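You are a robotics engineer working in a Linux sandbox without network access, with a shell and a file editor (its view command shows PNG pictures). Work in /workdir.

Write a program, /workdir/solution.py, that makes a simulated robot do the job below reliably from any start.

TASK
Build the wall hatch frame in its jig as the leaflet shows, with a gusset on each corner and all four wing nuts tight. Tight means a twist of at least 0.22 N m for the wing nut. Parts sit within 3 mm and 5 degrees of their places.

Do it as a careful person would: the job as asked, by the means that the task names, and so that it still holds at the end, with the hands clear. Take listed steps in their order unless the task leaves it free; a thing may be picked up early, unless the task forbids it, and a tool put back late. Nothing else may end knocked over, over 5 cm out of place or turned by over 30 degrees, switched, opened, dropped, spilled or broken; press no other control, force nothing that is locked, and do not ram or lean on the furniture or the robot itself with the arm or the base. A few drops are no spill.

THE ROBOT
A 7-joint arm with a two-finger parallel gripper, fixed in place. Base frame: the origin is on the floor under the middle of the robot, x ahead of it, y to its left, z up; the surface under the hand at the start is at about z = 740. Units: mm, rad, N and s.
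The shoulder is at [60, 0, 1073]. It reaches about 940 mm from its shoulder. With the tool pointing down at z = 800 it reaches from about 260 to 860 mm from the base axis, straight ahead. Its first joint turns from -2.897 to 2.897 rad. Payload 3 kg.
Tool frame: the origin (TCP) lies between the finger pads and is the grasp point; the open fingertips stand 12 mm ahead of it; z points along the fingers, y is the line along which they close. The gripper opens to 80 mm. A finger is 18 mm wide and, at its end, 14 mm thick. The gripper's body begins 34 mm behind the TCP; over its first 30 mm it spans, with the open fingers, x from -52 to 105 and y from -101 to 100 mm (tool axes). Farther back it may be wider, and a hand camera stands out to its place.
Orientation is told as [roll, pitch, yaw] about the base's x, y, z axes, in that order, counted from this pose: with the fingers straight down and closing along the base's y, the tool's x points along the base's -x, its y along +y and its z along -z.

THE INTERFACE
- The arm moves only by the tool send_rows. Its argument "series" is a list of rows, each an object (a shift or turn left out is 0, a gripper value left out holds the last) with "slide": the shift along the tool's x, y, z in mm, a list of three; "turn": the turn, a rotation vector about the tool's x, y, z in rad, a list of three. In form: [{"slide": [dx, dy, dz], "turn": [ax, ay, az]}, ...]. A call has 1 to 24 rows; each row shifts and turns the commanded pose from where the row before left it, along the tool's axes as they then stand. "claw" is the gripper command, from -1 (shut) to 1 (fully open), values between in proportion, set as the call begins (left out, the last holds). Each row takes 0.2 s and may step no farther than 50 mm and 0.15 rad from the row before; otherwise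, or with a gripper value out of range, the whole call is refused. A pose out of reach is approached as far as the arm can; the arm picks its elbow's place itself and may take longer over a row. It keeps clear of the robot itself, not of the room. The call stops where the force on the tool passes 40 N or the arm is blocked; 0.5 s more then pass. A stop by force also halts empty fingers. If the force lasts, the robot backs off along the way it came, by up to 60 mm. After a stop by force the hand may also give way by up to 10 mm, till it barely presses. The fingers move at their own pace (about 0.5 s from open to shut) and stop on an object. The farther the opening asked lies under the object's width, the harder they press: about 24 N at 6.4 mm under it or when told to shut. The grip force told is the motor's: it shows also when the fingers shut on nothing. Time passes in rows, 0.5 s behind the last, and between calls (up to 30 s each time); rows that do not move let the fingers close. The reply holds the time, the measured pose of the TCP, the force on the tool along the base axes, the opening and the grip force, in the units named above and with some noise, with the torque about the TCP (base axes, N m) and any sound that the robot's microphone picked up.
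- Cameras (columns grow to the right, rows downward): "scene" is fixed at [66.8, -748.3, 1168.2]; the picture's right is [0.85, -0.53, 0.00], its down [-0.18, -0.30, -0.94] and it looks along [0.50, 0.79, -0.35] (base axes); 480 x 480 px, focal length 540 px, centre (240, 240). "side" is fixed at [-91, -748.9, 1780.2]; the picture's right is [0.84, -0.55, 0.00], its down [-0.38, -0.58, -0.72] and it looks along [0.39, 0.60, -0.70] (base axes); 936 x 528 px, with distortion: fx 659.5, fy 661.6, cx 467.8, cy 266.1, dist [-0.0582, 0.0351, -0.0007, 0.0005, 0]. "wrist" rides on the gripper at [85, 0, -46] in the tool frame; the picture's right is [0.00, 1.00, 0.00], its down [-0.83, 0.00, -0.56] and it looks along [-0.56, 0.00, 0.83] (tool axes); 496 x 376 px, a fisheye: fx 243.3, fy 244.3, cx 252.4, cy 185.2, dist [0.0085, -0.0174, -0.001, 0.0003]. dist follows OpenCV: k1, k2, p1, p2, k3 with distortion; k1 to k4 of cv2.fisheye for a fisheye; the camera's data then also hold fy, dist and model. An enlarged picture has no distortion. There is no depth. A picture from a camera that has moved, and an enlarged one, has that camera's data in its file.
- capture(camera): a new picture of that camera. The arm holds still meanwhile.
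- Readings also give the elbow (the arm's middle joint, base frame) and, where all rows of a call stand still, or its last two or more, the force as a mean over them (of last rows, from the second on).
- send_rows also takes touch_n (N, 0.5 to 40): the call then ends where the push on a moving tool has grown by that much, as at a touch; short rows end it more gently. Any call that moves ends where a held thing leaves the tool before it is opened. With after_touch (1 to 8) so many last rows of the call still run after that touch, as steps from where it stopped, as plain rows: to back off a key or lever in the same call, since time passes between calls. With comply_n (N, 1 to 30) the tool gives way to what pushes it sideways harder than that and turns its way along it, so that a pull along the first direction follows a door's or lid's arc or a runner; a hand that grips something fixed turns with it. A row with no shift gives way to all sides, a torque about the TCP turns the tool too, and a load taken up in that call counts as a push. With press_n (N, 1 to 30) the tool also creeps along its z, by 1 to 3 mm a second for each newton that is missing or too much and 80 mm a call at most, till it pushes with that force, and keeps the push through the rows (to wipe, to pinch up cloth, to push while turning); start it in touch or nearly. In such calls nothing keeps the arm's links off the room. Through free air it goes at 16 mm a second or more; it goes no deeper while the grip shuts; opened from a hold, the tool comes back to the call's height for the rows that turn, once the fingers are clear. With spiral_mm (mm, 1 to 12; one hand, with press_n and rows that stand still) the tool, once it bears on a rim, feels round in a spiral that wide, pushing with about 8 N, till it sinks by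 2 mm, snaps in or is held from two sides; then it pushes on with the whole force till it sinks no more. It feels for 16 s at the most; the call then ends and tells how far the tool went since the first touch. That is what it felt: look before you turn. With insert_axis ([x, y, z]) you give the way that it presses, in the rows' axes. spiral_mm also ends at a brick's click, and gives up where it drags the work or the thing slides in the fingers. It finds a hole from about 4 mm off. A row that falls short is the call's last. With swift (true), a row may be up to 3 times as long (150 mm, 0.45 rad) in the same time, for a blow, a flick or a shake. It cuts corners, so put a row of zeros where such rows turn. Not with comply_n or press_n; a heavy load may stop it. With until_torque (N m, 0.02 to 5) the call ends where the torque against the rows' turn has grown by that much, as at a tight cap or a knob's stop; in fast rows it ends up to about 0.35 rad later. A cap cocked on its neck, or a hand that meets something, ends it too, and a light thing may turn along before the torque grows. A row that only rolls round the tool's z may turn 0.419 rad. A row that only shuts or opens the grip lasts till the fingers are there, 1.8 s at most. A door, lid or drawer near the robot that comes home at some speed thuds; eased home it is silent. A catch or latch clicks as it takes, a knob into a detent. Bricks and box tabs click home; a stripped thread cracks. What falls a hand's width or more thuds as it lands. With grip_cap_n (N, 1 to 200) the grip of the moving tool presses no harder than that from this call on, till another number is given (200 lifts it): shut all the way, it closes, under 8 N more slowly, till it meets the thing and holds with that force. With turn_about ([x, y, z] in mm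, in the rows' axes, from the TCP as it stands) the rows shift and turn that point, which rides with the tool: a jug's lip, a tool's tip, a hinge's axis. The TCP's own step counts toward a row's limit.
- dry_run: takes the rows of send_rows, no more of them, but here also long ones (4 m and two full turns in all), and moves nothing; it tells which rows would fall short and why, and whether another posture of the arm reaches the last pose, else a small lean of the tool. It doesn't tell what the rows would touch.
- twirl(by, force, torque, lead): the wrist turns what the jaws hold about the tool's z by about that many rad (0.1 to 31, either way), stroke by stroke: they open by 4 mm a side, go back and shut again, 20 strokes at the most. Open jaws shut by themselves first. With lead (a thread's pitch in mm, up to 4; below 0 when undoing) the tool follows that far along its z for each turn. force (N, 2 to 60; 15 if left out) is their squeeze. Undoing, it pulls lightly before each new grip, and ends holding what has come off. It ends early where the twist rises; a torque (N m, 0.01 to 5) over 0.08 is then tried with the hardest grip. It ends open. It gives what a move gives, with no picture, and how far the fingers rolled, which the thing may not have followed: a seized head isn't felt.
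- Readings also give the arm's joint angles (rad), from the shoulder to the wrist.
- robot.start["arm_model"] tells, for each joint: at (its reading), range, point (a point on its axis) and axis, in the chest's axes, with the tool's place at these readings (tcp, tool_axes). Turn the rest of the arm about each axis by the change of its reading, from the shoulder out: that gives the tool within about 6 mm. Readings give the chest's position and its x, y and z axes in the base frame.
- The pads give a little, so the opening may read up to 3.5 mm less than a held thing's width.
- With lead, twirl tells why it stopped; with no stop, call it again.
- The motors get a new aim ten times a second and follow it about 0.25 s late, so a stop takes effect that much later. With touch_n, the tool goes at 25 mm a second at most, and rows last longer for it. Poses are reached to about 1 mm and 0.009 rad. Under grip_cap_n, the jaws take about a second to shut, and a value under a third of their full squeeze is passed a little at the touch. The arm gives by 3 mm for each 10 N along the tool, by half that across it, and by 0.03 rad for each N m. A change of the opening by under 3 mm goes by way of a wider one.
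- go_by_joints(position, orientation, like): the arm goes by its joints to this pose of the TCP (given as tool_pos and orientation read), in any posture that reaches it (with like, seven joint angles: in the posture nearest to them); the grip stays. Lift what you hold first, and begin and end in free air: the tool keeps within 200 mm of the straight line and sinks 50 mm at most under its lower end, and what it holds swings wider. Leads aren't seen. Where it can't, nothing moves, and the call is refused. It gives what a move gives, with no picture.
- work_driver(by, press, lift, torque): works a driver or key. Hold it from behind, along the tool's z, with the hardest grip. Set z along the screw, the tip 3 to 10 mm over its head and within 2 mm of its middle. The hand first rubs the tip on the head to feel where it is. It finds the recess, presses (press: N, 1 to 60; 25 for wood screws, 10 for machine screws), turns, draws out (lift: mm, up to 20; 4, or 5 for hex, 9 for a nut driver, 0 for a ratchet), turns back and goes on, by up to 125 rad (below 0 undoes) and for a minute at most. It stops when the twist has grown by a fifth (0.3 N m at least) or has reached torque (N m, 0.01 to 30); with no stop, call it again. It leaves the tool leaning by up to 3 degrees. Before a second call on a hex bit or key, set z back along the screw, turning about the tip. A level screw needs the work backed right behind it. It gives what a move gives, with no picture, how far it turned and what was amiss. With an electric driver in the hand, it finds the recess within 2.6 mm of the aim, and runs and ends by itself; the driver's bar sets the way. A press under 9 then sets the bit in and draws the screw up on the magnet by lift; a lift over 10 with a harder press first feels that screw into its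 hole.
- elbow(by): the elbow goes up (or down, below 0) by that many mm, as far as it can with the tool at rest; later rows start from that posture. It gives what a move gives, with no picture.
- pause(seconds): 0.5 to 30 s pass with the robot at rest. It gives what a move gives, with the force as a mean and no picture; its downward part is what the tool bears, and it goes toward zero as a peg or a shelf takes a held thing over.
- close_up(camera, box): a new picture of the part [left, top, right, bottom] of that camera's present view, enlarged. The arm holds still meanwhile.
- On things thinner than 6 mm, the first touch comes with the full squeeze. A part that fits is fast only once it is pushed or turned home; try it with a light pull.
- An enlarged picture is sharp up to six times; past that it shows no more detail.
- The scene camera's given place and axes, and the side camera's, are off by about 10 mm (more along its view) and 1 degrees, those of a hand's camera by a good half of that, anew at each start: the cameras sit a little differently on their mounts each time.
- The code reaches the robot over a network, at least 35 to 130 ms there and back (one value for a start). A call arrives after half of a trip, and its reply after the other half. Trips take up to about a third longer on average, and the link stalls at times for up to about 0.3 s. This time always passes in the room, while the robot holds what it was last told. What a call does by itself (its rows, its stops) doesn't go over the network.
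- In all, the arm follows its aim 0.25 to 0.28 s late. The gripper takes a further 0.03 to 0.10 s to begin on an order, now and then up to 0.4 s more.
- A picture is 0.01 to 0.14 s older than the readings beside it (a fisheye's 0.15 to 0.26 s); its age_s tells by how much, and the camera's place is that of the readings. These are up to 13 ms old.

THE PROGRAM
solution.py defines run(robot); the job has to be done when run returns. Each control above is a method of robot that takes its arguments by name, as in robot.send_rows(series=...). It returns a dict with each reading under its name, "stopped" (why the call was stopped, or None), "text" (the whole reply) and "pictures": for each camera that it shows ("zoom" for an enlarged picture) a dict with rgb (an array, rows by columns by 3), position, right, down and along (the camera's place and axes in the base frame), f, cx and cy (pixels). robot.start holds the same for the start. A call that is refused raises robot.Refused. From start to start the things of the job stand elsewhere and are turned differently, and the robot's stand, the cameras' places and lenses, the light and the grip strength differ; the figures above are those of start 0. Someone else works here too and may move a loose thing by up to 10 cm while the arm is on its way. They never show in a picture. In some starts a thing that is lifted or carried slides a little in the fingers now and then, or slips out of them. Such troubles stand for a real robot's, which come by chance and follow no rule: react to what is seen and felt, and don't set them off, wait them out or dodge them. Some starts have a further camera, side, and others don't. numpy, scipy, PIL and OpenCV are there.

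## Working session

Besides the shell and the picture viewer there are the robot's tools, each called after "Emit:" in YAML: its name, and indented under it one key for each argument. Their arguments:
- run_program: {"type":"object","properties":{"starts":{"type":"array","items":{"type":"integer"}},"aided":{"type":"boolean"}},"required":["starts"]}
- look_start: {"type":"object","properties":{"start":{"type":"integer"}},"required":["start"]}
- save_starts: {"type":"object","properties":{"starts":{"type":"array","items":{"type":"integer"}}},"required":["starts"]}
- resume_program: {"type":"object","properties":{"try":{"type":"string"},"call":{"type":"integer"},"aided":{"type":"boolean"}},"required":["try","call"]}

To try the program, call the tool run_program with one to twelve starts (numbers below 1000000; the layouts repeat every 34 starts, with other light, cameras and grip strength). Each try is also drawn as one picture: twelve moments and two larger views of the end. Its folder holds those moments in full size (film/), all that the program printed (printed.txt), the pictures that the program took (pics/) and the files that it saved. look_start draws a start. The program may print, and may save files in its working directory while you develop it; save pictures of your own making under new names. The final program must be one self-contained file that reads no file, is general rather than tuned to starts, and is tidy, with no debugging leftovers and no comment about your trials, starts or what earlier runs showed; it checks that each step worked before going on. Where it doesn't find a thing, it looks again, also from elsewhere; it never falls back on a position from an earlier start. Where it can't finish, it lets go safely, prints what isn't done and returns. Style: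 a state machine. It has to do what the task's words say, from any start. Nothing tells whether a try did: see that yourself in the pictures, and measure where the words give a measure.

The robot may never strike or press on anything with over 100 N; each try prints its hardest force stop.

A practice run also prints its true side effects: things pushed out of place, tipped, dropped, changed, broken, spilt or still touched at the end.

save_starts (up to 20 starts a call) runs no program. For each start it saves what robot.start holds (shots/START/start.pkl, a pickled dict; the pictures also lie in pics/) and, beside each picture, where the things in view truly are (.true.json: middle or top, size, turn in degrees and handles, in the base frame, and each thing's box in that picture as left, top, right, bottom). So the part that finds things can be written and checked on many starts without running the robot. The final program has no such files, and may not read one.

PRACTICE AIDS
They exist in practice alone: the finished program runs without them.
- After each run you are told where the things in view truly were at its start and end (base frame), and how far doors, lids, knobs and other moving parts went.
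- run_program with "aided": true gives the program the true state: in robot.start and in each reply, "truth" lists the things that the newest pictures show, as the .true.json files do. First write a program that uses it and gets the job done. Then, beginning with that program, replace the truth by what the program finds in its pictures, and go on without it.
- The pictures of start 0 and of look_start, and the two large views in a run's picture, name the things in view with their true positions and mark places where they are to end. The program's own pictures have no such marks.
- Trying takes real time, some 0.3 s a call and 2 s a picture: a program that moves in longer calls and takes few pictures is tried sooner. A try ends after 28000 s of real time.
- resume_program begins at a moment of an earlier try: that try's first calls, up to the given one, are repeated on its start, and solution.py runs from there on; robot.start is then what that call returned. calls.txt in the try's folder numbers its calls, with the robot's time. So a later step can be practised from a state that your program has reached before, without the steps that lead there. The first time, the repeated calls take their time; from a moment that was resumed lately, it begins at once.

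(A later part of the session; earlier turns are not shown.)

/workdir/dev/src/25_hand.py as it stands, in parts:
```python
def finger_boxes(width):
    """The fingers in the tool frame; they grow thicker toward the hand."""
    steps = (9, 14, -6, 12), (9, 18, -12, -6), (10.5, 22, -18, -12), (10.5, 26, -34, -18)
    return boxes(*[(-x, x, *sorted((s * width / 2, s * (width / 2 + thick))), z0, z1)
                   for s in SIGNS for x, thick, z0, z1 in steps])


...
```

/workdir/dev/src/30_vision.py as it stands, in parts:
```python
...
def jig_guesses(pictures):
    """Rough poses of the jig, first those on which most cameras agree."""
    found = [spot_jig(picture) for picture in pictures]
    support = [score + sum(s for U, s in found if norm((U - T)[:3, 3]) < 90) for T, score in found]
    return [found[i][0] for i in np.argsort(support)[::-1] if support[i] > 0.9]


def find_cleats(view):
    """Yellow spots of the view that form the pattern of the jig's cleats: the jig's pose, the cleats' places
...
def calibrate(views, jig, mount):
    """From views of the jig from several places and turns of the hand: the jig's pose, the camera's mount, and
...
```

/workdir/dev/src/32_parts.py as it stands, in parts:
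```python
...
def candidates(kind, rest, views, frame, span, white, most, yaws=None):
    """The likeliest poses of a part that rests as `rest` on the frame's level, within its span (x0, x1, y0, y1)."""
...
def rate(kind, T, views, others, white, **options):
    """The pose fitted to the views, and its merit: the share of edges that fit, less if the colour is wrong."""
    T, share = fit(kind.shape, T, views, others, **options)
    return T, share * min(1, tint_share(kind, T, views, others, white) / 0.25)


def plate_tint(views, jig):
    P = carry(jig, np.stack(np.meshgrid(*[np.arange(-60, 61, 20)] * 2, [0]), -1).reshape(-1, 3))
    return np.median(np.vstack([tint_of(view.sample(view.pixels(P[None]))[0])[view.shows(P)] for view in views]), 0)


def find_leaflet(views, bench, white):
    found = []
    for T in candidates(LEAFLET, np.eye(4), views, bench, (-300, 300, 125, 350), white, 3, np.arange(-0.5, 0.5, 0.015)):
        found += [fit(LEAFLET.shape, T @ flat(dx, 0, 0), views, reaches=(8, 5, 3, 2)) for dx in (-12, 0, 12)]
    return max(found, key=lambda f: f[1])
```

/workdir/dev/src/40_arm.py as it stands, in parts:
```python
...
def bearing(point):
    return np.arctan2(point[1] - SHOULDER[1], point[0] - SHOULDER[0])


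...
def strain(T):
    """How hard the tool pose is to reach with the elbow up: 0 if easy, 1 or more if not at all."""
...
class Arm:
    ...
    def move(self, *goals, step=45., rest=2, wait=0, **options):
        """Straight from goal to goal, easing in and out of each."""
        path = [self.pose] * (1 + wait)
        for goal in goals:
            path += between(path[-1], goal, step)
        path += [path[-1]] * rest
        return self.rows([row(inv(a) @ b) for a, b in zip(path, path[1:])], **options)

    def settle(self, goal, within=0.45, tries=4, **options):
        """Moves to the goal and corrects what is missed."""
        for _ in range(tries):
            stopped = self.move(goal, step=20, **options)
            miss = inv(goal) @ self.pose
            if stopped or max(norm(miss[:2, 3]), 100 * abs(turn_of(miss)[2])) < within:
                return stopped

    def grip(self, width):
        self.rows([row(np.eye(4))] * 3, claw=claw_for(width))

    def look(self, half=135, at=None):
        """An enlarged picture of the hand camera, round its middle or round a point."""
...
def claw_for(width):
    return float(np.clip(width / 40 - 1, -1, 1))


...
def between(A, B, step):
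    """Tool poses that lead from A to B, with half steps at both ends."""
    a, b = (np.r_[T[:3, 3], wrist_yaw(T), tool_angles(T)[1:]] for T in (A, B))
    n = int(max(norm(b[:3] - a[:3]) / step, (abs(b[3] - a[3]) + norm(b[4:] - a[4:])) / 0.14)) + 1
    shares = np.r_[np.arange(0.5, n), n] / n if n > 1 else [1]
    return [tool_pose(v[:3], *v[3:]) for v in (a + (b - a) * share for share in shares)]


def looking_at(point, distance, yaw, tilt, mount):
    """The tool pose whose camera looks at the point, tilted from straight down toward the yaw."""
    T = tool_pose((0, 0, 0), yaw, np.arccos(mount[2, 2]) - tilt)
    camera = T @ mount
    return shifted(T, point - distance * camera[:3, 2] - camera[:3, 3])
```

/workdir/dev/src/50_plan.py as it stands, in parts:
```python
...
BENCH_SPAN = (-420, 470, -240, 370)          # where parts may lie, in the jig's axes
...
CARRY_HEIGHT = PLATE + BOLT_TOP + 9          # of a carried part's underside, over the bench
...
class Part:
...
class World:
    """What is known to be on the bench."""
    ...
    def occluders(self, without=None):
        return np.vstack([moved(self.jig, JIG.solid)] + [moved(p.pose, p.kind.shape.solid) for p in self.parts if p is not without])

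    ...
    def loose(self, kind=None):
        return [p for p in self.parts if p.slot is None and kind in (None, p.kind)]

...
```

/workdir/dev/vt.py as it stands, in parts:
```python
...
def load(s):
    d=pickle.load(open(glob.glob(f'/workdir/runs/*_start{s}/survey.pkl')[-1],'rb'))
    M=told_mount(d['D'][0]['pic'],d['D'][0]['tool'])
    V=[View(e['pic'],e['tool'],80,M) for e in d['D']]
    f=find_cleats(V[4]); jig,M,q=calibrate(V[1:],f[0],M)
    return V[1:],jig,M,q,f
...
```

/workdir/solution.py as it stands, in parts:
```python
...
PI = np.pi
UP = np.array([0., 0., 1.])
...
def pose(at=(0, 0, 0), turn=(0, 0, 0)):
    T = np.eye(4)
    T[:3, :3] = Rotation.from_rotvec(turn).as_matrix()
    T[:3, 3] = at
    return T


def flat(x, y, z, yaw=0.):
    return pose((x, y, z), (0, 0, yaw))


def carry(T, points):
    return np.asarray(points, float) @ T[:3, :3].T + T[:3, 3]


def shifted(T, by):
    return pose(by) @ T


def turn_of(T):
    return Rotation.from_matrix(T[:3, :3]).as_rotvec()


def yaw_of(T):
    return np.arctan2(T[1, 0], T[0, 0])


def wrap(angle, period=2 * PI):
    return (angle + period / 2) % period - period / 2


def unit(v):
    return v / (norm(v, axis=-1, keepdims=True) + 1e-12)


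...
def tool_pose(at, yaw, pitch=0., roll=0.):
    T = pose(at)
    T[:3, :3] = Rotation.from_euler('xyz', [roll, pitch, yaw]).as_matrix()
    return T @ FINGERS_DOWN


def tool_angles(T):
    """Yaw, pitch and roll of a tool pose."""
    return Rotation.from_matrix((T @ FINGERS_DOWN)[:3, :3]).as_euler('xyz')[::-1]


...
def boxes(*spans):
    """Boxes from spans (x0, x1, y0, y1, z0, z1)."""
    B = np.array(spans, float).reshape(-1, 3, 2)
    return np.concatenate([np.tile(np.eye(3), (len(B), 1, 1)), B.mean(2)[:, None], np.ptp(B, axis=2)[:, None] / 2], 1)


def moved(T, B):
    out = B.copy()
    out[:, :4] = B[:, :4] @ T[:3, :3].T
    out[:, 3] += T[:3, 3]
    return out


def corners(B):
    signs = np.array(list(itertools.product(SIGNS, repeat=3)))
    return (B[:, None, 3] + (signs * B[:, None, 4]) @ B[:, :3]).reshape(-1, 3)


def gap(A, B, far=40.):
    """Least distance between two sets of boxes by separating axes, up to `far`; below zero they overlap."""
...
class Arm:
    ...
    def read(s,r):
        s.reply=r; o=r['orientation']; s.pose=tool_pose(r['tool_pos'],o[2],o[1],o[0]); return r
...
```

```bash
cd /workdir; cat dev/src/40_arm.py dev/src/50_plan.py
```

```text
# ---------------------------------------------------------------- the arm

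SHOULDER = np.array([60., 0., 1073.])
UPPER_ARM, FOREARM, FOREARM_BEND, WRIST_OFFSET, WRIST_TO_TCP = 326.6, 392.8, 0.2116, 88., 207.
ROLL_MIDDLE, ROLL_HALF_RANGE = 0.785, 2.86             # of the tool's yaw, counted from the way the arm points


def bearing(point):
    return np.arctan2(point[1] - SHOULDER[1], point[0] - SHOULDER[0])


def wrist_yaw(T):
    """The tool's yaw, unwound so that the last joint stays within its range."""
    middle = bearing(T[:3, 3]) + ROLL_MIDDLE
    return middle + wrap(tool_angles(T)[0] - middle)


def strain(T):
    """How hard the tool pose is to reach with the elbow up: 0 if easy, 1 or more if not at all."""
    hub, z = T[:3, 3] - WRIST_TO_TCP * T[:3, 2] - SHOULDER, T[:3, 2]
    out = unit(hub * (1, 1, 0))
    offset = unit(out - z * (out @ z))
    for _ in range(4):
        wrist = hub - WRIST_OFFSET * offset
        stretch, ahead = norm(wrist), unit(wrist * (1, 1, 0))
        cosine = (FOREARM ** 2 + stretch ** 2 - UPPER_ARM ** 2) / (2 * FOREARM * stretch)
        slope = np.arcsin(wrist[2] / stretch) - np.arccos(min(cosine, 1)) - FOREARM_BEND
        forearm = ahead * np.cos(slope) + UP * np.sin(slope)
        offset = unit(forearm - z * (forearm @ z))
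    bend = np.arccos(forearm @ z) * np.sign(offset @ out - 0.3)
    roll = abs(wrap(np.arctan2(-offset @ T[:3, 1], -offset @ T[:3, 0]) - ROLL_MIDDLE))
    return max(0, (stretch - 690) / 23, (250 - stretch) / 35, (0.2 - bend) / 0.15, (roll - ROLL_HALF_RANGE + 0.5) / 0.3)


class Arm:
    def __init__(self, robot):
        self.robot = robot
        self.read(robot.start)
        self.mount = told_mount(robot.start['pictures']['wrist'], self.pose)

    def read(self, reply):
        self.pose = tool_pose(reply['tool_pos'], *reply['orientation'][::-1])
        self.force, self.torque = np.array(reply['contact_force']), np.array(reply['wrist_torque'])
        self.width, self.joints = reply['width'], reply['joint angles']
        return reply['stopped']

    def rows(self, rows, **options):
        """Sends the rows; gives why they were stopped, or None."""
        for first in range(0, len(rows), 24):
            stopped = self.read(self.robot.send_rows(series=rows[first:first + 24], **options))
            if stopped:
                return stopped

    def move(self, *goals, step=45., rest=2, wait=0, **options):
        """Straight from goal to goal, easing in and out of each."""
        path = [self.pose] * (1 + wait)
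        for goal in goals:
            path += between(path[-1], goal, step)
        path += [path[-1]] * rest
        return self.rows([row(inv(a) @ b) for a, b in zip(path, path[1:])], **options)

    def settle(self, goal, within=0.45, tries=4, **options):
        """Moves to the goal and corrects what is missed."""
        for _ in range(tries):
            stopped = self.move(goal, step=20, **options)
            miss = inv(goal) @ self.pose
            if stopped or max(norm(miss[:2, 3]), 100 * abs(turn_of(miss)[2])) < within:
                return stopped

    def grip(self, width):
        self.rows([row(np.eye(4))] * 3, claw=claw_for(width))

    def look(self, half=135, at=None):
        """An enlarged picture of the hand camera, round its middle or round a point."""
        picture = self.robot.start['pictures']['wrist']
        middle = np.array([picture['cx'], picture['cy']])
        if at is not None:
            way = unit(carry(inv(self.pose @ self.mount), at))
            middle += picture['f'] * np.arccos(way[2]) * unit(way[:2])
        middle = np.clip(middle, half, np.array(picture['rgb'].shape[1::-1]) - half)
        box = [int(round(v)) for v in (*(middle - half), *(middle + half))]
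        return View(self.robot.close_up(camera='wrist', box=box)['pictures']['zoom'], self.pose, self.width, self.mount)


def claw_for(width):
    return float(np.clip(width / 40 - 1, -1, 1))


def row(T):
    return {'slide': T[:3, 3].tolist(), 'turn': turn_of(T).tolist()}


def between(A, B, step):
    """Tool poses that lead from A to B, with half steps at both ends."""
    a, b = (np.r_[T[:3, 3], wrist_yaw(T), tool_angles(T)[1:]] for T in (A, B))
    n = int(max(norm(b[:3] - a[:3]) / step, (abs(b[3] - a[3]) + norm(b[4:] - a[4:])) / 0.14)) + 1
    shares = np.r_[np.arange(0.5, n), n] / n if n > 1 else [1]
    return [tool_pose(v[:3], *v[3:]) for v in (a + (b - a) * share for share in shares)]


def looking_at(point, distance, yaw, tilt, mount):
    """The tool pose whose camera looks at the point, tilted from straight down toward the yaw."""
    T = tool_pose((0, 0, 0), yaw, np.arccos(mount[2, 2]) - tilt)
    camera = T @ mount
    return shifted(T, point - distance * camera[:3, 2] - camera[:3, 3])


# ---------------------------------------------------------------- planning: grips, places, and room for the hand

BENCH_SPAN = (-420, 470, -240, 370)          # where parts may lie, in the jig's axes
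FURNITURE = boxes((-423, 900, -244, 450, -60, -2), (-900, 900, 450, 500, 0, 800),              # bench, wall
                  (-515, -455, -170, -80, -100, 800), (-900, -440, -170, 450, 325, 365),       # the rack beside it
                  (425, 555, 15, 135, 0, 80), (420, 480, -140, -55, 0, 35))                    # beyond the tape
CARRY_HEIGHT = PLATE + BOLT_TOP + 9          # of a carried part's underside, over the bench


class Slot:
    """A part's place in the jig, the poses in which it fits, and the height over it at which it first meets the frame."""

    def __init__(self, kind, at, yaws, entry):
        self.kind, self.entry = kind, entry
        self.poses = [flat(*at, yaw) for yaw in yaws]
        self.part, self.done = None, False


def frame_slots():
    ends = [(a, b) for b in (1, -1) for a in SIGNS]
    gussets = []
    for a, b in ends:
        yaw = np.arctan2(b, a) + 3 * PI / 4
        at = (a * END_X, b * RAIL_Y, TALL) - carry(flat(0, 0, 0, yaw), GUSSET_HOLE)
        gussets.append(Slot(GUSSET, at, [yaw], BOLT_TOP - TALL))
    return ([Slot(RAIL, (0, s * RAIL_Y, 0), (0, PI), 10) for s in (1, -1)]
            + [Slot(END_STUD, (s * END_X, 0, 0), [s * PI / 2], TALL) for s in SIGNS]
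            + [Slot(INNER_STUD, (s * INNER_X, 0, 0), [-s * PI / 2], TALL) for s in SIGNS]
            + [Slot(BLOCK, (x, y, 12), (0, PI), 26) for x, y in [(0, 0)] + [(a * 87, b * GROOVE_Y) for a, b in ends]]
            + gussets
            + [Slot(NUT, (a * END_X, b * RAIL_Y, TALL + GUSSET_THICK), np.arange(8) * PI / 4, 7) for a, b in ends])


class Part:
    def __init__(self, kind, T):
        self.kind, self.pose = kind, T
        self.slot = None


class Grip:
    """The tool's pose in the part's frame, the part's width between the pads, and how poor a hold that is."""

    def __init__(self, tool, width, cost):
        self.tool, self.width, self.cost = tool, width, cost


def grips_for(kind):
    """Each grip as where the pads meet the part, how low their tips may go, their turn, the width and its cost."""
    offsets = {RAIL: (0, 20, 70), END_STUD: (0, 12, 56), INNER_STUD: (17, 56), BLOCK: (0, 14, 26)}
    if kind in offsets:
        tips = 6 if kind is BLOCK else 18
        spots = [((x, 0), tips + higher, 0, 19, abs(x) / 20 + higher / 4) for higher in (0, 6)
                 for x in {s * x for x in offsets[kind] for s in SIGNS}]
    elif kind is GUSSET:
        spots = [((-0.25, -12.5), 3, PI / 2, 49.5, 0), ((-12.5, -0.25), 3, 0, 49.5, 0), ((-5.9, -5.9), 3, -PI / 4, 54, 1)]
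    else:
        spots = [((0, 0), 2.5, 0, 13.6, 0), ((0, 0), 9, PI / 2, 33, 2), *[((0, y), 9, PI / 2, 33, 3) for y in (-5, 5)]]
    grips = []
    for (at, tips, yaw, width, cost), flip, lean in itertools.product(spots, (0, PI), (0, .25, -.25, .5, -.5, .7, -.7)):
        z = tips + 12 * np.cos(lean) + 9 * abs(np.sin(lean))
        tool = tool_pose((*at, z), yaw + flip, lean)
        if kind in (GUSSET, NUT):
            tool = shifted(tool, -tool[:3, 2] * (1, 1, 0) * 6)
        grips.append(Grip(tool, width, cost + 6 * abs(lean)))
    return sorted(grips, key=lambda grip: grip.cost)


GRIPS = {kind: grips_for(kind) for kind in KINDS}


def pose_cost(tool, width, obstacles, margins=(8, 4)):
    """How awkward it is to bring the hand down to this pose round something so wide, and the opening to use."""
    hard = max(strain(tool), strain(shifted(tool, 30 * UP)))
    if hard >= 1:
        return np.inf, None
    body = min(gap(moved(shifted(tool, z * UP), HAND_BODY), obstacles, 10) for z in (0, 25))
    if body < 2.5:
        return np.inf, None
    best = np.inf, None
    for margin in margins:
        fingers = moved(tool, finger_boxes(width + 2 * margin))
        room = min(margin, gap(fingers, obstacles, 10))
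        if room > 1.9:
            best = min(best, (2 * hard + max(0, 7 - body) / 2 + max(0, 6 - room) / 2, width + 2 * margin))
    return best


class Plan:
    """How to take a part, and the pose to put it in: in a slot, or (with no slot) on the bench."""

    def __init__(self, part, grip, opening, goal, slot, cost):
        self.part, self.grip, self.opening, self.goal, self.slot, self.cost = part, grip, opening, goal, slot, cost


class World:
    """What is known to be on the bench."""

    def __init__(self, jig, leaflet):
        self.jig, self.bench = jig, jig @ flat(0, 0, -PLATE)
        self.fixed = np.vstack([moved(self.bench, FURNITURE), moved(jig, JIG.solid), moved(leaflet, LEAFLET.bulk)])
        self.parts, self.slots = [], frame_slots()

    def obstacles(self, without=None):
        return np.vstack([self.fixed] + [moved(p.pose, p.kind.bulk) for p in self.parts if p is not without])

    def occluders(self, without=None):
        return np.vstack([moved(self.jig, JIG.solid)] + [moved(p.pose, p.kind.shape.solid) for p in self.parts if p is not without])

    def frame_before(self, kind):
        """The bench as it will be when the last part of this kind is fetched, but for loose parts."""
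        return np.vstack([self.fixed] + [moved(self.jig @ slot.poses[0], slot.kind.bulk) for slot in self.slots
                                         if KINDS.index(slot.kind) <= KINDS.index(kind)])

    def loose(self, kind=None):
        return [p for p in self.parts if p.slot is None and kind in (None, p.kind)]

    def free_slots(self, kind):
        return [slot for slot in self.slots if slot.kind is kind and slot.part is None]

    def takes(self, part, obstacles, below=lambda: np.inf):
        """The grips by which the part can be taken, each with its cost and opening."""
        for grip in GRIPS[part.kind]:
            if grip.cost >= below():
                return
            cost, opening = pose_cost(part.pose @ grip.tool, grip.width, obstacles)
            if opening:
                yield grip, grip.cost + cost, opening

    def best_slot(self, kind, tool, width, obstacles):
        """Cost, pose and slot of the easiest place for a part in whose frame the tool is so."""
        return min(((pose_cost(self.jig @ T @ tool, width, obstacles, [4])[0] - 1 + 0.01 * i, self.jig @ T, slot)
                    for i, slot in enumerate(self.free_slots(kind)) for T in slot.poses), key=lambda option: option[0])

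    def plan_fitting(self, part, obstacles=None):
        """The best way straight into a slot, or None."""
        best, now = Plan(part, None, None, None, None, np.inf), self.obstacles(part)
        for grip, cost, opening in self.takes(part, now if obstacles is None else obstacles, lambda: best.cost):
            if cost < best.cost:
                more, goal, slot = self.best_slot(part.kind, grip.tool, grip.width, now)
                if cost + more < best.cost:
                    best = Plan(part, grip, opening, goal, slot, cost + more)
        return best if best.grip else None
```

```bash
cd /workdir; cat dev/vt.py dev/a5.py dev/a8.py dev/t5.py
```

```text
import pickle,glob,time,json,sys
exec(''.join(open(f).read() for f in sorted(glob.glob('/workdir/dev/src/[1-3]*.py'))))
def load(s):
    d=pickle.load(open(glob.glob(f'/workdir/runs/*_start{s}/survey.pkl')[-1],'rb'))
    M=told_mount(d['D'][0]['pic'],d['D'][0]['tool'])
    V=[View(e['pic'],e['tool'],80,M) for e in d['D']]
    f=find_cleats(V[4]); jig,M,q=calibrate(V[1:],f[0],M)
    return V[1:],jig,M,q,f
def truth(s):
    T={}
    for c in('scene','wrist','side'):
        for t in json.load(open(f'/workdir/shots/{s}/pics/000_{c}.true.json'))['things']: T[tuple(t['centre'])]=t
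    return list(T.values())
def draw(v,items,scale=2,gain=1.3):
    im=cv2.resize(np.clip((v.image-12)[...,::-1]*gain,0,255).astype(np.uint8),None,fx=scale,fy=scale,interpolation=cv2.INTER_CUBIC)
    im[cv2.resize(v.free,None,fx=scale,fy=scale)==0]//=2
    for sh,T in items:
        P=carry(T,sh.outline(carry(inv(T),v.eye))[0])
        for u in (v.pixels(P)+.5)*scale-.5:
            if abs(u).max()<5000: cv2.circle(im,tuple(np.round(u*8).astype(int)),8,(0,255,0),-1,cv2.LINE_AA,3)
    return im
from vt import *
NM=dict(notched=RAIL,drilled=END_STUD,grooved=INNER_STUD,short=BLOCK,corner=GUSSET,wing=NUT)
from multiprocessing import Pool
cv2.setNumThreads(1)
def one(s):
    V,jig,M,q,f=load(s); white=plate_tint(V,jig); TR=truth(s); bench=jig@flat(0,0,-12)
    L,sc=find_leaflet(V,bench,white); l=inv(bench)@L
    txt=f'{s} cal {q:.2f} leaflet {l[:2,3].round()} {np.degrees(yaw_of(l)):.0f} {sc:.2f}'; parts=[]; taken=moved(jig,JIG.solid)
    for kind in (BLOCK,GUSSET,END_STUD,RAIL,INNER_STUD,NUT):
        C=sorted([rate(kind,T,V,taken,white) for T in candidates(kind,np.eye(4),V,bench,(-450,480,-250,360),white,kind.count+5)],key=lambda c:-c[1]); n=0; txt+=' | '
        for T,e in C:
            if gap(moved(T,kind.shape.solid),taken)<-2: continue
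            ok=any(NM[t['name'].split()[0]] is kind and norm(T[:2,3]-t['centre'][:2])<2.5 and abs(wrap(yaw_of(T)-np.radians(t['yaw'])+PI*(kind is INNER_STUD),kind.period))<.06 for t in TR)
            n+=1
            if n>kind.count: txt+=f'({e:.2f})'; break
            txt+=f"{'' if ok else '?'}{e:.2f} "; taken=np.vstack([taken,moved(T,kind.shape.solid)]); parts.append((KINDS.index(kind),T))
    print(txt,flush=True)
    if s in (0,9,13): cv2.imwrite(f'l{s}.png',draw(V[7],[(LEAFLET.shape,L)],1))
    return dict(jig=jig,mount=M,white=white,leaflet=L,parts=parts)
if __name__=='__main__':
    S=[s for s in range(17) if s not in (8,11)]
    pickle.dump(dict(zip(S,Pool(2).map(one,S,1))),open('layouts.pkl','wb'))
from vt import *
exec(open('src/40_arm.py').read()+open('src/50_plan.py').read())
L=pickle.load(open('layouts.pkl','rb'))
for s,d in L.items():
    t=time.time(); W=World(d['jig'],d['leaflet']); W.parts=[Part(KINDS[k],T) for k,T in d['parts']]; txt=f'{s}:'
    for kind in KINDS:
        txt+=' |'
        while W.loose(kind):
            P=[p for p in map(W.plan_fitting,W.loose(kind)) if p]
            if not P:
                part=W.loose(kind)[0]; l=inv(W.bench)@part.pose; slot=W.free_slots(kind)[0]; goal=W.jig@slot.poses[0]
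                txt+=f" X({l[0,3]:.0f},{l[1,3]:.0f},{np.degrees(yaw_of(l)):.0f},r{norm(part.pose[:2,3]-[60,0]):.0f},{len(list(W.takes(part,W.obstacles(part))))})"
            else:
                p=min(P,key=lambda p:p.cost); part,slot,goal=p.part,p.slot,p.goal; lean=tool_angles(p.grip.tool)[1]
                txt+=f' {p.cost:.1f}'+(f'L{lean:.1f}' if abs(lean)>.01 else '')
            part.pose=goal; part.slot=slot; slot.part=part
    print(txt,round(time.time()-t,1),flush=True)

import pickle
class Arm:
    def __init__(s,robot):
        s.robot=robot; s.read(robot.start)
    def read(s,r):
        s.reply=r; o=r['orientation']; s.pose=tool_pose(r['tool_pos'],o[2],o[1],o[0]); return r
    def path(s,A,B,n):
        out=[]
        a,b=tool_angles(A),tool_angles(B)
        for T,ang in ((A,a),(B,b)):
            az=np.arctan2(T[1,3],T[0,3]-60); ang[0]=az+0.785+wrap(ang[0]-az-0.785)
        for f in np.linspace(0,1,n+1)[1:]:
            out.append(tool_pose(A[:3,3]+(B[:3,3]-A[:3,3])*f,*(a+(b-a)*f)))
        return out,norm(b-a)
    def go(s,T,**kw):
        _,ang=s.path(s.pose,T,1)
        n=int(max(norm(T[:3,3]-s.pose[:3,3])/45,ang/.13))+1
        P=[s.pose]+s.path(s.pose,T,n)[0]+[T,T]
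        rows=[{'slide':(inv(a)@b)[:3,3].tolist(),'turn':turn_of(inv(a)@b).tolist()} for a,b in zip(P,P[1:])]
        for i in range(0,len(rows),24):
            r=s.read(s.robot.send_rows(series=rows[i:i+24],**kw))

CLEATS=[(a*x,b*y,l,w) for a in(-1,1) for b in(-1,1) for x,y,l,w in((87,74.5,16,6),(87,106.5,16,6),(147.5,90.5,7,12))]
def find(c,res=5.):
    xs=np.arange(-300,1000,res); ys=np.arange(-700,1000,res)
    X,Y=np.meshgrid(xs,ys); P=np.stack([X,Y,np.full_like(X,757)],-1)-c['position']
    z=P@c['along']; u=(P@c['right']/np.maximum(z,1)*c['f']+c['cx']-.5).astype(np.float32); v=(P@c['down']/np.maximum(z,1)*c['f']+c['cy']-.5).astype(np.float32)
    ok=(z>10)&(u>0)&(v>0)&(u<c['rgb'].shape[1]-1)&(v<c['rgb'].shape[0]-1)
    L=np.log(c['rgb'].astype(np.float32)+10); ye=(L[...,0]+L[...,1])/2-L[...,2]
    m=cv2.remap(ye,u,v,cv2.INTER_LINEAR); m[~ok]=np.median(m[ok])
    n=44; g=np.arange(-n,n+1)*res; gx,gy=np.meshgrid(g,g); best=(-1,)
    m+=np.random.default_rng(0).normal(0,.02,m.shape).astype(np.float32)
    for yaw in np.radians(np.arange(0,180,3)):
        x=gx*np.cos(yaw)+gy*np.sin(yaw); y=-gx*np.sin(yaw)+gy*np.cos(yaw)
        t=np.where((abs(x)<160)&(abs(y)<120),-0.45,0.)
        for cx,cy,l,w in CLEATS: t[(abs(x-cx)<l+1)&(abs(y-cy)<w+1)]=0.6
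        t=cv2.GaussianBlur(t.astype(np.float32),(0,0),1)
        r=cv2.matchTemplate(m,t,cv2.TM_CCOEFF_NORMED); _,s,_,p=cv2.minMaxLoc(r)
        if s>best[0]: best=(s,xs[p[0]+n],ys[p[1]+n],yaw)
    return best
CAM=pose((85,0,-46)); CAM[:3,:3]=np.array([[0,1,0],[-.827,0,-.562],[-.562,0,.827]]).T
def look_pose(target,dist,yaw,tilt):
    T=tool_pose((0,0,0),yaw,0.597-tilt); C=T@CAM
    return shifted(T,np.array(target)-C[:3,2]*dist-C[:3,3])
def run(robot):
    a=Arm(robot); D=[]
    def shot(tag,box,cam='wrist'):
        z=robot.close_up(camera=cam,box=box)['pictures']['zoom']; D.append(dict(tag=tag,pic=z,tool=a.pose.copy())); return z
    z=shot('start',[64,0,440,376]); f=find(z)
    J=flat(f[1],f[2],740,f[3])
    if J[:2,1]@J[:2,3]<0: J=J@flat(0,0,0,PI)
    B=[252-135,185-135,252+135,185+135]
    az=np.arctan2(J[1,3],J[0,3]-60)
    for dy,tilt,dist in ((PI,.6,300),(PI/2,.5,300),(-PI/2,.7,300),(0,.45,300)):
        a.go(look_pose(J[:3,3]+[0,0,12],dist,az+dy,tilt),claw=1); shot('cal',B)
    for x,y in ((-90,-120),(-270,-120),(-270,140),(-90,140),(110,140),(310,140),(310,-120),(110,-120)):
        p=carry(J,[x,y,0]); r=np.hypot(p[0]-60,p[1]); tilt=np.clip((r-360)/400*.7,0,.7)
        a.go(look_pose(p,400,np.arctan2(p[1],p[0]-60),tilt)); shot('survey',B)
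    pickle.dump(dict(J=J,D=D),open('survey.pkl','wb'))
```

View /workdir/start0/pics/000_side.png

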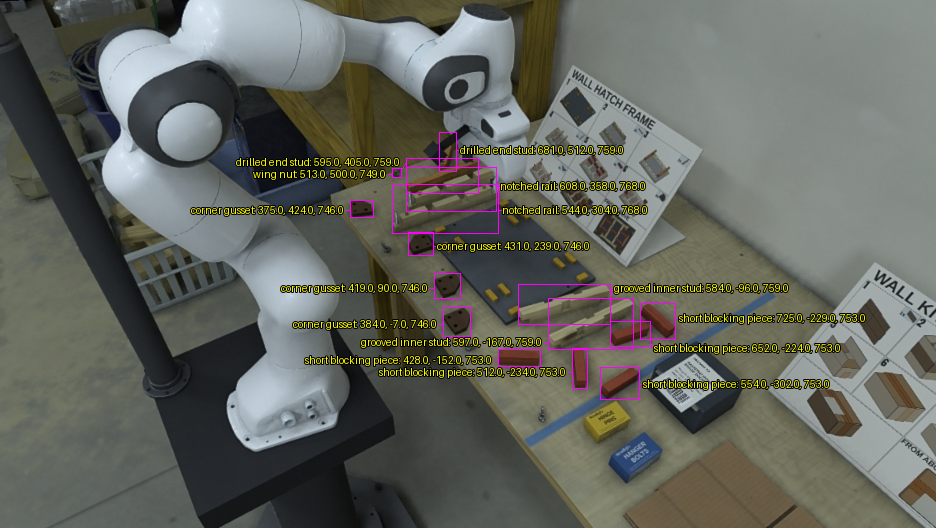

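```bash
cd /workdir; ls runs | tail -30; cat runs/009_start0/calls.txt | head -12; cat runs/009_start0/printed.txt; python3 - <<'E'
import json
d=json.load(open('/workdir/shots/0/pics/000_side.true.json'))
for t in d['things']: print({k:v for k,v in t.items() if k!='box'})
E
```

```text
002_start1
003_start0
004_start0
005_start0
006_start0
007_start1
008_start0
009_start0
009_start1
009_start2
009_start3
009_start4
009_start5
010_start10
010_start11
010_start12
010_start13
010_start14
010_start15
010_start16
010_start6
010_start7
010_start8
010_start9
1 0.1 s close_up
2 5.6 s send_rows
3 7.0 s send_rows
4 7.0 s close_up
5 10.6 s send_rows
6 10.7 s close_up
7 16.1 s send_rows
8 17.3 s send_rows
9 17.4 s close_up
10 20.9 s send_rows
11 21.0 s close_up
12 22.8 s send_rows
(0.7743527889251709, np.float64(580.0), np.float64(90.0), np.float64(1.5707963267948966)) 171.2 248.9 240.4
go [-0.7  0.3 -1.3] [-0.003 -0.001  0.002] [0.208, 0.323, -0.037, 1.955, 0.01, 0.867, -3.143] None
go [ 1.6 -0.2 -0.9] [ 0.002 -0.004 -0.002] [0.29, 0.101, -0.22, 2.258, -0.099, 0.777, -1.604] None
go [-1.1  0.4  2.1] [ 0.002 -0.005  0.002] [0.698, 0.154, -0.311, 2.225, -0.082, 0.796, 1.85] None
go [ 0.  -1.8 -0.9] [-0.007  0.    -0.003] [0.492, 0.005, -0.326, 2.334, 0.009, 0.949, -0.014] None
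go [-0.3 -1.3 -1.2] [ 0.003 -0.     0.003] [0.609, -0.024, -0.185, 2.091, -0.007, 1.534, 0.005] None
go [-0.5  1.  -0.7] [-0.001 -0.001 -0.002] [0.747, -0.002, -0.012, 2.077, 0.002, 1.349, -0.002] None
go [1.3 0.3 4.4] [-0.    -0.    -0.003] [0.607, 0.136, -0.112, 2.068, 0.019, 0.848, -0.017] None
go [-3.6  0.9 -3.6] [-0.002  0.     0.001] [0.478, 0.07, -0.213, 2.1, 0.019, 1.004, -0.009] None
go [2.1 1.2 0. ] [0.002 0.004 0.001] [0.311, 0.066, -0.344, 2.073, 0.023, 1.08, -0.014] None
go [-2.8  0.7  0.8] [-0.003 -0.006  0.003] [0.143, 0.08, -0.475, 2.096, 0.049, 0.977, -0.033] None
go [ 2.4 -2.9  2.8] [ 0.001  0.001 -0.002] [0.049, -0.012, -0.552, 2.065, -0.007, 1.518, 0.002] None
go [ 1.   0.9 -3.4] [ 0.003 -0.003 -0.003] [0.258, -0.024, -0.304, 2.101, -0.007, 1.588, 0.005] None
{'name': 'notched rail', 'centre': [544.0, 304.0, 768.0], 'size': [280.0, 19.0, 57.0], 'yaw': -4.0, 'tilt': 0, 'foot_top_z': [740.0, 797.0]}
{'name': 'drilled end stud', 'centre': [595.0, 405.0, 759.0], 'size': [200.0, 19.0, 38.0], 'yaw': 0.0, 'tilt': 0, 'foot_top_z': [740.0, 778.0]}
{'name': 'grooved inner stud', 'centre': [584.0, -96.0, 759.0], 'size': [200.0, 19.0, 38.0], 'yaw': 168.0, 'tilt': 0, 'foot_top_z': [740.0, 778.0]}
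{'name': 'notched rail', 'centre': [608.0, 358.0, 768.0], 'size': [280.0, 19.0, 57.0], 'yaw': 179.0, 'tilt': 0, 'foot_top_z': [740.0, 797.0]}
{'name': 'drilled end stud', 'centre': [681.0, 512.0, 759.0], 'size': [200.0, 19.0, 38.0], 'yaw': 48.0, 'tilt': 0, 'foot_top_z': [740.0, 778.0]}
{'name': 'grooved inner stud', 'centre': [597.0, -167.0, 759.0], 'size': [200.0, 19.0, 38.0], 'yaw': -3.0, 'tilt': 0, 'foot_top_z': [740.0, 778.0]}
{'name': 'short blocking piece', 'centre': [428.0, -152.0, 753.0], 'size': [77.0, 19.0, 26.0], 'yaw': -35.0, 'tilt': 0, 'foot_top_z': [740.0, 766.0]}
{'name': 'short blocking piece', 'centre': [554.0, -302.0, 753.0], 'size': [77.0, 19.0, 26.0], 'yaw': 1.0, 'tilt': 0, 'foot_top_z': [740.0, 766.0]}
{'name': 'short blocking piece', 'centre': [725.0, -229.0, 753.0], 'size': [77.0, 19.0, 26.0], 'yaw': 90.0, 'tilt': 0, 'foot_top_z': [740.0, 766.0]}
{'name': 'short blocking piece', 'centre': [512.0, -234.0, 753.0], 'size': [77.0, 19.0, 26.0], 'yaw': 55.0, 'tilt': 0, 'foot_top_z': [740.0, 766.0]}
{'name': 'short blocking piece', 'centre': [652.0, -224.0, 753.0], 'size': [77.0, 19.0, 26.0], 'yaw': -11.0, 'tilt': 0, 'foot_top_z': [740.0, 766.0]}
{'name': 'corner gusset', 'centre': [431.0, 239.0, 746.0], 'size': [50.0, 50.0, 12.0], 'yaw': 83.0, 'tilt': 0, 'foot_top_z': [740.0, 752.0]}
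{'name': 'corner gusset', 'centre': [375.0, 424.0, 746.0], 'size': [50.0, 50.0, 12.0], 'yaw': -21.0, 'tilt': 0, 'foot_top_z': [740.0, 752.0]}
{'name': 'corner gusset', 'centre': [419.0, 90.0, 746.0], 'size': [50.0, 50.0, 12.0], 'yaw': -98.0, 'tilt': 0, 'foot_top_z': [740.0, 752.0]}
{'name': 'corner gusset', 'centre': [384.0, -7.0, 746.0], 'size': [50.0, 50.0, 12.0], 'yaw': -92.0, 'tilt': 0, 'foot_top_z': [740.0, 752.0]}
{'name': 'wing nut', 'centre': [513.0, 500.0, 749.0], 'size': [34.0, 14.0, 18.0], 'yaw': 22.0, 'tilt': 0, 'foot_top_z': [740.0, 758.0]}
```

```bash
cd /workdir; ls runs/009_start0/pics | head -8; cat runs/009_start0/pics/$(ls runs/009_start0/pics | grep zoom | grep json | sed -n 2p); python3 -c "
from PIL import Image; import glob
for f in sorted(glob.glob('/workdir/runs/009_start0/pics/*zoom*.png'))[:3]: print(f, Image.open(f).size)"; python3 - <<'E'
import pickle
d=pickle.load(open('/workdir/shots/0/start.pkl','rb'))
print(d.keys()); print(d['text'][:800])
E
```

```text
000_scene.json
000_scene.png
000_side.json
000_side.png
000_wrist.json
000_wrist.png
001_zoom.json
001_zoom.png
{"position": [746.5, 119.5, 998.4], "right": [0.1662, -0.9861, 0.004], "down": [-0.8149, -0.1351, 0.5637], "along": [-0.5553, -0.0969, -0.8259], "f": 350.6, "cx": 248.8, "cy": 248.3, "age_s": 0.178}/workdir/runs/009_start0/pics/001_zoom.png (496, 496)
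/workdir/runs/009_start0/pics/005_zoom.png (496, 496)
/workdir/runs/009_start0/pics/008_zoom.png (496, 496)
dict_keys(['stopped', 'text', 'time', 'tool_pos', 'orientation', 'contact_force', 'wrist_torque', 'width', 'finger_force', 'joint angles', 'elbow', 'chest position', 'chest axes', 'pictures', 'arm_model'])
time: 0.0
tool_pos: [446.6, 23.1, 1085.1]
orientation: [0.0, 0.0, 0.0]
contact_force: [0.1, 0.1, 0.0]
wrist_torque: [-0.01, 0.03, 0.0]
width: 80.4
finger_force: 0.1
joint angles: [0.054, -0.506, 0.005, 2.539, 0.003, 1.11, 0.058]
elbow: [-21.0, -3.1, 1388.3]
chest position: [-0.0, 0.1, 1073.0]
chest axes: [[1.0, 0.0, 0.0], [0.0, 1.0, 0.0], [0.0, 0.0, 1.0]]
```

```bash
cd /workdir/dev; cat > src/60_job.py <<'E'


# ---------------------------------------------------------------- the job

IN_HAND = np.array([20, 1, 10, 0.02, 0.3, 0.02])          # how a held part can lie otherwise than meant, in the tool's axes


class Stuck(Exception):
    """The job cannot go on."""


class Job:
    """The state machine: each state is a method that gives the next one."""

    def __init__(self, robot):
        self.arm = Arm(robot)
        self.jig = self.world = self.white = self.plan = self.held = None

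    def step(self, state):
        return state()

    def run(self, state):
        try:
            while state:
                state = self.step(state)
        except Stuck as trouble:
            print('stuck', trouble)

    # ---- moves

    def view_of(self, point, distance, tilt, turn=0.):
        self.arm.move(looking_at(point, distance, bearing(point) + turn, tilt, self.arm.mount), claw=1)
        return self.arm.look()

    def travel(self, goal, **options):
        load = boxes() if self.held is None else moved(self.held, self.plan.part.kind.bulk)
        path = self.world.route(self.arm.pose, goal, load, self.plan.part if len(load) else None)
        if path is None:
            raise Stuck('no way')
        return self.arm.move(*path, **options)

    # ---- states

    def find_jig(self):
        for guess in jig_guesses(self.arm.robot.start['pictures'].values()):
            seen = find_cleats(self.view_of(guess[:3, 3], 400, 0.35))
            if seen:
                self.jig = seen[0]
                return self.survey
        raise Stuck('the jig is not in sight')

    def survey(self):
        views = [self.view_of(self.jig[:3, 3], 300, tilt, turn)
                 for turn, tilt in ((PI, 0.6), (PI / 2, 0.5), (-PI / 2, 0.7), (0, 0.45))]
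        for x, y in (-90, -120), (-270, -120), (-270, 140), (-90, 140), (110, 140), (310, 140), (310, -120), (110, -120):
            point = carry(self.jig, (x, y, -PLATE))
            views.append(self.view_of(point, 400, np.clip((norm((point - SHOULDER)[:2]) - 360) / 570, 0, 0.7)))
        self.jig, self.arm.mount, quality = calibrate(views, self.jig, self.arm.mount)
        self.white = plate_tint(views, self.jig)
        self.world = world = World(self.jig, find_leaflet(views, self.jig @ flat(0, 0, -PLATE), self.white)[0])
        for kind in BLOCK, GUSSET, END_STUD, RAIL, INNER_STUD, NUT:
            found = [rate(kind, T, views, world.occluders(), self.white)
                     for T in candidates(kind, np.eye(4), views, world.bench, BENCH_SPAN, self.white, kind.count + 5)]
            for T, merit in sorted(found, key=lambda f: -f[1]):
                if merit > 0.3 and len(world.loose(kind)) < kind.count and gap(moved(T, kind.shape.solid), world.occluders()) > -2:
                    world.parts.append(Part(kind, T))
        return self.choose

    def choose(self):
        world = self.world
        kind = next((slot.kind for slot in world.slots if slot.part is None), None)
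        if kind is None:
            return None
        plans = [plan for plan in map(world.plan_fitting, world.loose(kind)) if plan]
        if not plans:
            raise Stuck('no plan')
        self.plan = min(plans, key=lambda plan: plan.cost)
        return self.approach

    def approach(self):
        plan, part = self.plan, self.plan.part
        self.travel(self.world.hover(part.pose @ plan.grip.tool), claw=claw_for(plan.opening))
        view = self.arm.look(170 if part.kind.radius > 90 else 120, part.pose[:3, 3])
        part.pose, merit = rate(part.kind, part.pose, [view], self.world.occluders(part), self.white)
        if merit < 0.3:
            raise Stuck('part is gone')
        return self.grasp

    def grasp(self):
        arm, plan, part = self.arm, self.plan, self.plan.part
        tool = part.pose @ plan.grip.tool
        arm.settle(shifted(tool, UP * (part.kind.bulk[:, 4, 2].max() * 2 + 5)), within=1)
        if arm.move(tool, step=10, touch_n=4):
            raise Stuck('touched')
        arm.settle(tool, within=0.6)
        arm.grip(0)
        if abs(arm.width - plan.grip.width + 1.5) > 3:
            raise Stuck('wrong width')
        self.held = inv(plan.grip.tool)
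        return self.bring

    def bring(self):
        arm, plan = self.arm, self.plan
        over = shifted(plan.goal @ inv(self.held), UP * (plan.slot.entry + 6))
        self.travel(over)
        view = arm.look(170 if plan.part.kind.radius > 90 else 120, (arm.pose @ self.held)[:3, 3])
        T, share = fit(plan.part.kind.shape, arm.pose @ self.held, [view], freedom=IN_HAND, axes=arm.pose)
        self.held = inv(arm.pose) @ T
        return self.insert

    def insert(self):
        arm, plan = self.arm, self.plan
        home = plan.goal @ inv(self.held)
        arm.settle(shifted(home, UP * (plan.slot.entry + 3)), within=0.3)
        arm.move(shifted(arm.pose, UP * (home[2, 3] - 3 - arm.pose[2, 3])), step=4, touch_n=5)
        view = arm.look(170 if plan.part.kind.radius > 90 else 120, (arm.pose @ self.held)[:3, 3])
        T, share = fit(plan.part.kind.shape, arm.pose @ self.held, [view], self.world.occluders(plan.part), freedom=IN_HAND, axes=arm.pose)
        if arm.pose[2, 3] > home[2, 3] + 1.5:
            raise Stuck('not home')
        return self.release

    def release(self):
        arm, plan, part = self.arm, self.plan, self.plan.part
        arm.grip(plan.grip.width + 9)
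        self.held = None
        part.pose, part.slot, plan.slot.part = plan.goal, plan.slot, part
        arm.move(shifted(arm.pose, 70 * UP))
        view = arm.look(170 if part.kind.radius > 90 else 120, part.pose[:3, 3])
        part.pose, share = fit(part.kind.shape, part.pose, [view], self.world.occluders(part))
        return self.choose


def run(robot):
    job = Job(robot)
    job.run(job.find_jig)
E
python3 - <<'E'
p='src/50_plan.py'; s=open(p).read()
s=s.replace("""(425, 555, 15, 135, 0, 80), (420, 480, -140, -55, 0, 35))                    # beyond the tape""",
"""(428, 550, 13, 125, 0, 78), (450, 532, -19, 20, 72, 79),                       # printer, its label
                  (426, 474, -147, -68, 0, 34), (503, 554, -157, -68, 0, 40), (545, 900, 190, 450, 0, 270))""")
s+='''
    def clear(self, tools, load, obstacles):
        """Whether the open hand and its load can be at all these poses."""
        hand = np.vstack([HAND_BODY, boxes((-10, 10, -62, 62, -34, 12)), load])
        return all(strain(T) < 1 and gap(moved(T, hand), obstacles, 10) > 3 for T in tools)

    def hover(self, tool):
        """A pose over this one from which the camera sees what is to be gripped."""
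        inward = unit((self.jig[:3, 3] - tool[:3, 3]) * (1, 1, 0))
        options = [shifted(tool, UP * (self.bench[2, 3] + CARRY_HEIGHT + 22 + up - tool[2, 3]) + inward * back)
                   for back in (0, 20, 40, 70) for up in (0, 25)]
        return next((T for T in options if self.clear([T], boxes(), self.obstacles())), options[0])

    def route(self, start, goal, load, carried):
        """Poses that lead up from the start, across and down to the goal; None if there is no way."""
        obstacles, body = self.obstacles(carried), np.vstack([finger_boxes(0), load])
        middle = carry(self.bench, (0, -60, 0))

        def lifted(T, height, inward):
            lowest = corners(moved(T, body))[:, 2].min() - self.bench[2, 3]
            return shifted(T, UP * max(0, height - lowest) + unit((middle - T[:3, 3]) * (1, 1, 0)) * inward)

        for more, near, far in sorted(itertools.product((0, 20, 60), (0, 50, 110), (0, 50, 110)), key=sum):
            path = [lifted(T, CARRY_HEIGHT + more, inward) for T, inward in ((start, near), (goal, far))]
            if self.clear(path[:1] + between(*path, 40), load, obstacles):
                path = [lifted(start, 60 if near else 0, 0), *path, lifted(goal, 60 if far else 0, 0), goal]
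                return [b for a, b in zip([start] + path, path) if not np.allclose(a, b, atol=0.01)]
'''
open(p,'w').write(s)
E
cat > wrap.py <<'E'


# ======== development wrapper ========
import pickle, io, time, sys, base64, zlib, traceback
_LOG = []; _N = [0]; _CALLS = []; _K = {k.name: k for k in (*KINDS, LEAFLET)}; _PIC = [0]; _JOB = [None]
def log(*a):
    _LOG.append(' '.join(str(x) for x in a))
def _r(v, n=1):
    return '[' + ' '.join(f'{x:.{n}f}' for x in np.ravel(v)) + ']'
def _rel(T):
    j = _JOB[0]
    if j is None or j.jig is None: return _r(T[:3, 3])
    return _r((inv(j.jig) @ T)[:3, 3])
class _Proxy:
    def __init__(s, robot):
        s._r = robot; s.start = robot.start; s.Refused = robot.Refused
    def __getattr__(s, name):
        def call(**kw):
            try:
                r = getattr(s._r, name)(**kw)
            except s.Refused as e:
                log('   REFUSED', name, e); raise
            _N[0] += 1
            k = {a: (round(b, 3) if isinstance(b, float) else b) for a, b in kw.items() if a not in ('series', 'camera')}
            if 'series' in kw: k['n'] = len(kw['series'])
            k = ' '.join(f'{a}={b}' for a, b in k.items())
            if 'tool_pos' in r:
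                T = tool_pose(r['tool_pos'], *r['orientation'][::-1])
                extra = [l for l in r['text'].split('\n') if l.split(':')[0] not in r and l.strip()]
                more = {a: b for a, b in r.items() if a not in ('stopped', 'text', 'time', 'tool_pos', 'orientation', 'contact_force', 'wrist_torque', 'width', 'finger_force', 'joint angles', 'elbow', 'chest position', 'chest axes', 'pictures', 'truth')}
                log(f"  {_N[0]} {name[:9]} {k} t{r['time']:.0f} {_rel(T)} o{_r(r['orientation'],3)} F{_r(r['contact_force'])} M{_r(r['wrist_torque'],2)} w{r['width']} g{r['finger_force']} q3 {r['joint angles'][2]:.2f}", r['stopped'] or '', *extra, more or '')
            elif name not in ('close_up',): log(f'  {_N[0]} {name} {k}', r['text'][:300])
            _CALLS.append((_N[0], name, kw, {a: b for a, b in r.items() if a != 'pictures'}))
            return r
        return call
class _P(pickle.Pickler):
    def persistent_id(s, o):
        if isinstance(o, Kind): return ('k', o.name)
        if isinstance(o, _Proxy): return ('r', 0)
        if isinstance(o, View): return ('n', 0)
        if isinstance(o, type) and globals().get(o.__name__) is o and o.__module__ == Job.__module__: return ('c', o.__name__)
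def _dump(o):
    b = io.BytesIO(); _P(b).dump(o); return zlib.compress(b.getvalue())
def _load(b, robot):
    class U(pickle.Unpickler):
        def persistent_load(s, p):
            return {'k': lambda: _K[p[1]], 'r': lambda: robot, 'n': lambda: None, 'c': lambda: globals()[p[1]]}[p[0]]()
    return U(io.BytesIO(zlib.decompress(b))).load()
_CK = []; _VIEWS = []; _FITS = []
_look = Arm.look
def _look2(s, *a, **k):
    v = _look(s, *a, **k); v.n = _N[0]
    _VIEWS.append(dict(n=v.n, tool=v.tool, width=v.width, mount=s.mount, f=v.focal, c=v.centre + .5)); return v
Arm.look = _look2
_fit = fit
def fit(shape, T, views, *a, **k):
    U, share = _fit(shape, T, views, *a, **k)
    caller = sys._getframe(1).f_code.co_name
    if caller == 'rate': caller = sys._getframe(2).f_code.co_name
    if caller not in ('candidates', '<lambda>', '<listcomp>', '<genexpr>', 'find_leaflet', 'survey', 'scan') and views:
        d = inv(T) @ U; name = next((k.name for k in KINDS if k.shape is shape), 'other')
        j = _JOB[0].jig; l = inv(j) @ U
        log(f'   fit {name} view {views[-1].n} share {share:.2f} moved {_r(d[:3,3],2)} {_r(turn_of(d),3)} at {_r(l[:3,3],2)} {yaw_of(l):.3f}')
        _FITS.append((views[-1].n, name, U))
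    return U, share
class _Stop(BaseException): pass
_step = Job.step
def _step2(s, state):
    name = state.__name__; p = getattr(s, 'plan', None)
    log(f'{len(_CK)}: {name} @{_N[0]}', (f'{p.part.kind.name} {_rel(p.part.pose)} -> {_rel(p.goal)} grip {_r(p.grip.tool[:3,3])} {_r(tool_angles(p.grip.tool),2)} open {p.opening:.0f} cost {p.cost:.1f}' if name == 'approach' else ''))
    _CK.append((_N[0], name, _dump(s.__dict__)))
    if STOP(s, name): raise _Stop
    t = time.process_time(); r = _step(s, state); t = time.process_time() - t
    if t > 3: log(f'   cpu {t:.0f}')
    return r
Job.step = _step2
def run(robot):
    robot = _Proxy(robot); t0 = time.time()
    try:
        if RESUME:
            n, name, blob = RESUME; _N[0] = n
            job = Job.__new__(Job); job.__dict__.update(_load(base64.b64decode(blob), robot)); _JOB[0] = job
            robot.start = dict(robot.start); robot.start['pictures'] = {'wrist': dict(f=243.3, cx=252.4, cy=185.2, rgb=np.zeros((376, 496, 3)))}
            state = getattr(job, name)
        else:
            job = _JOB[0] = Job(robot); state = job.find_jig
        if TEST: TEST(job)
        else: job.run(state)
    except _Stop: pass
    except Exception: print(traceback.format_exc()[-900:])
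    finally:
        open('log.txt', 'w').write('\n'.join(_LOG) + '\n')
        pickle.dump(dict(ck=_CK, calls=_CALLS, views=_VIEWS, fits=_FITS, last=_dump(_JOB[0].__dict__)), open('dev.pkl', 'wb'))
        print('calls', _N[0], 'real', round(time.time() - t0))
RESUME = TEST = None
def STOP(job, name): return False
E
cat > build.py <<'E'
"""build.py [final] [-r RUN CK] [-x extra.py] [-s 'stop expression']"""
import sys,glob,pickle,base64
a=sys.argv[1:]
s=''.join(open(f).read() for f in sorted(glob.glob('/workdir/dev/src/*.py')))
if 'final' not in a:
    s+=open('/workdir/dev/wrap.py').read()
    if '-r' in a:
        i=a.index('-r'); n,name,blob=pickle.load(open(f'/workdir/runs/{a[i+1]}/dev.pkl','rb'))['ck'][int(a[i+2])]
        s+=f'RESUME = ({n}, {name!r}, {base64.b64encode(blob)!r})\n'; print('resume',a[i+1],'call',n,name)
    if '-s' in a: s+=f"def STOP(job, name): return {a[a.index('-s')+1]}\n"
    if '-x' in a: s+=open(a[a.index('-x')+1]).read()
compile(s,'solution.py','exec'); open('/workdir/solution.py','w').write(s)
E
python3 build.py
```

```text
(no output)
```

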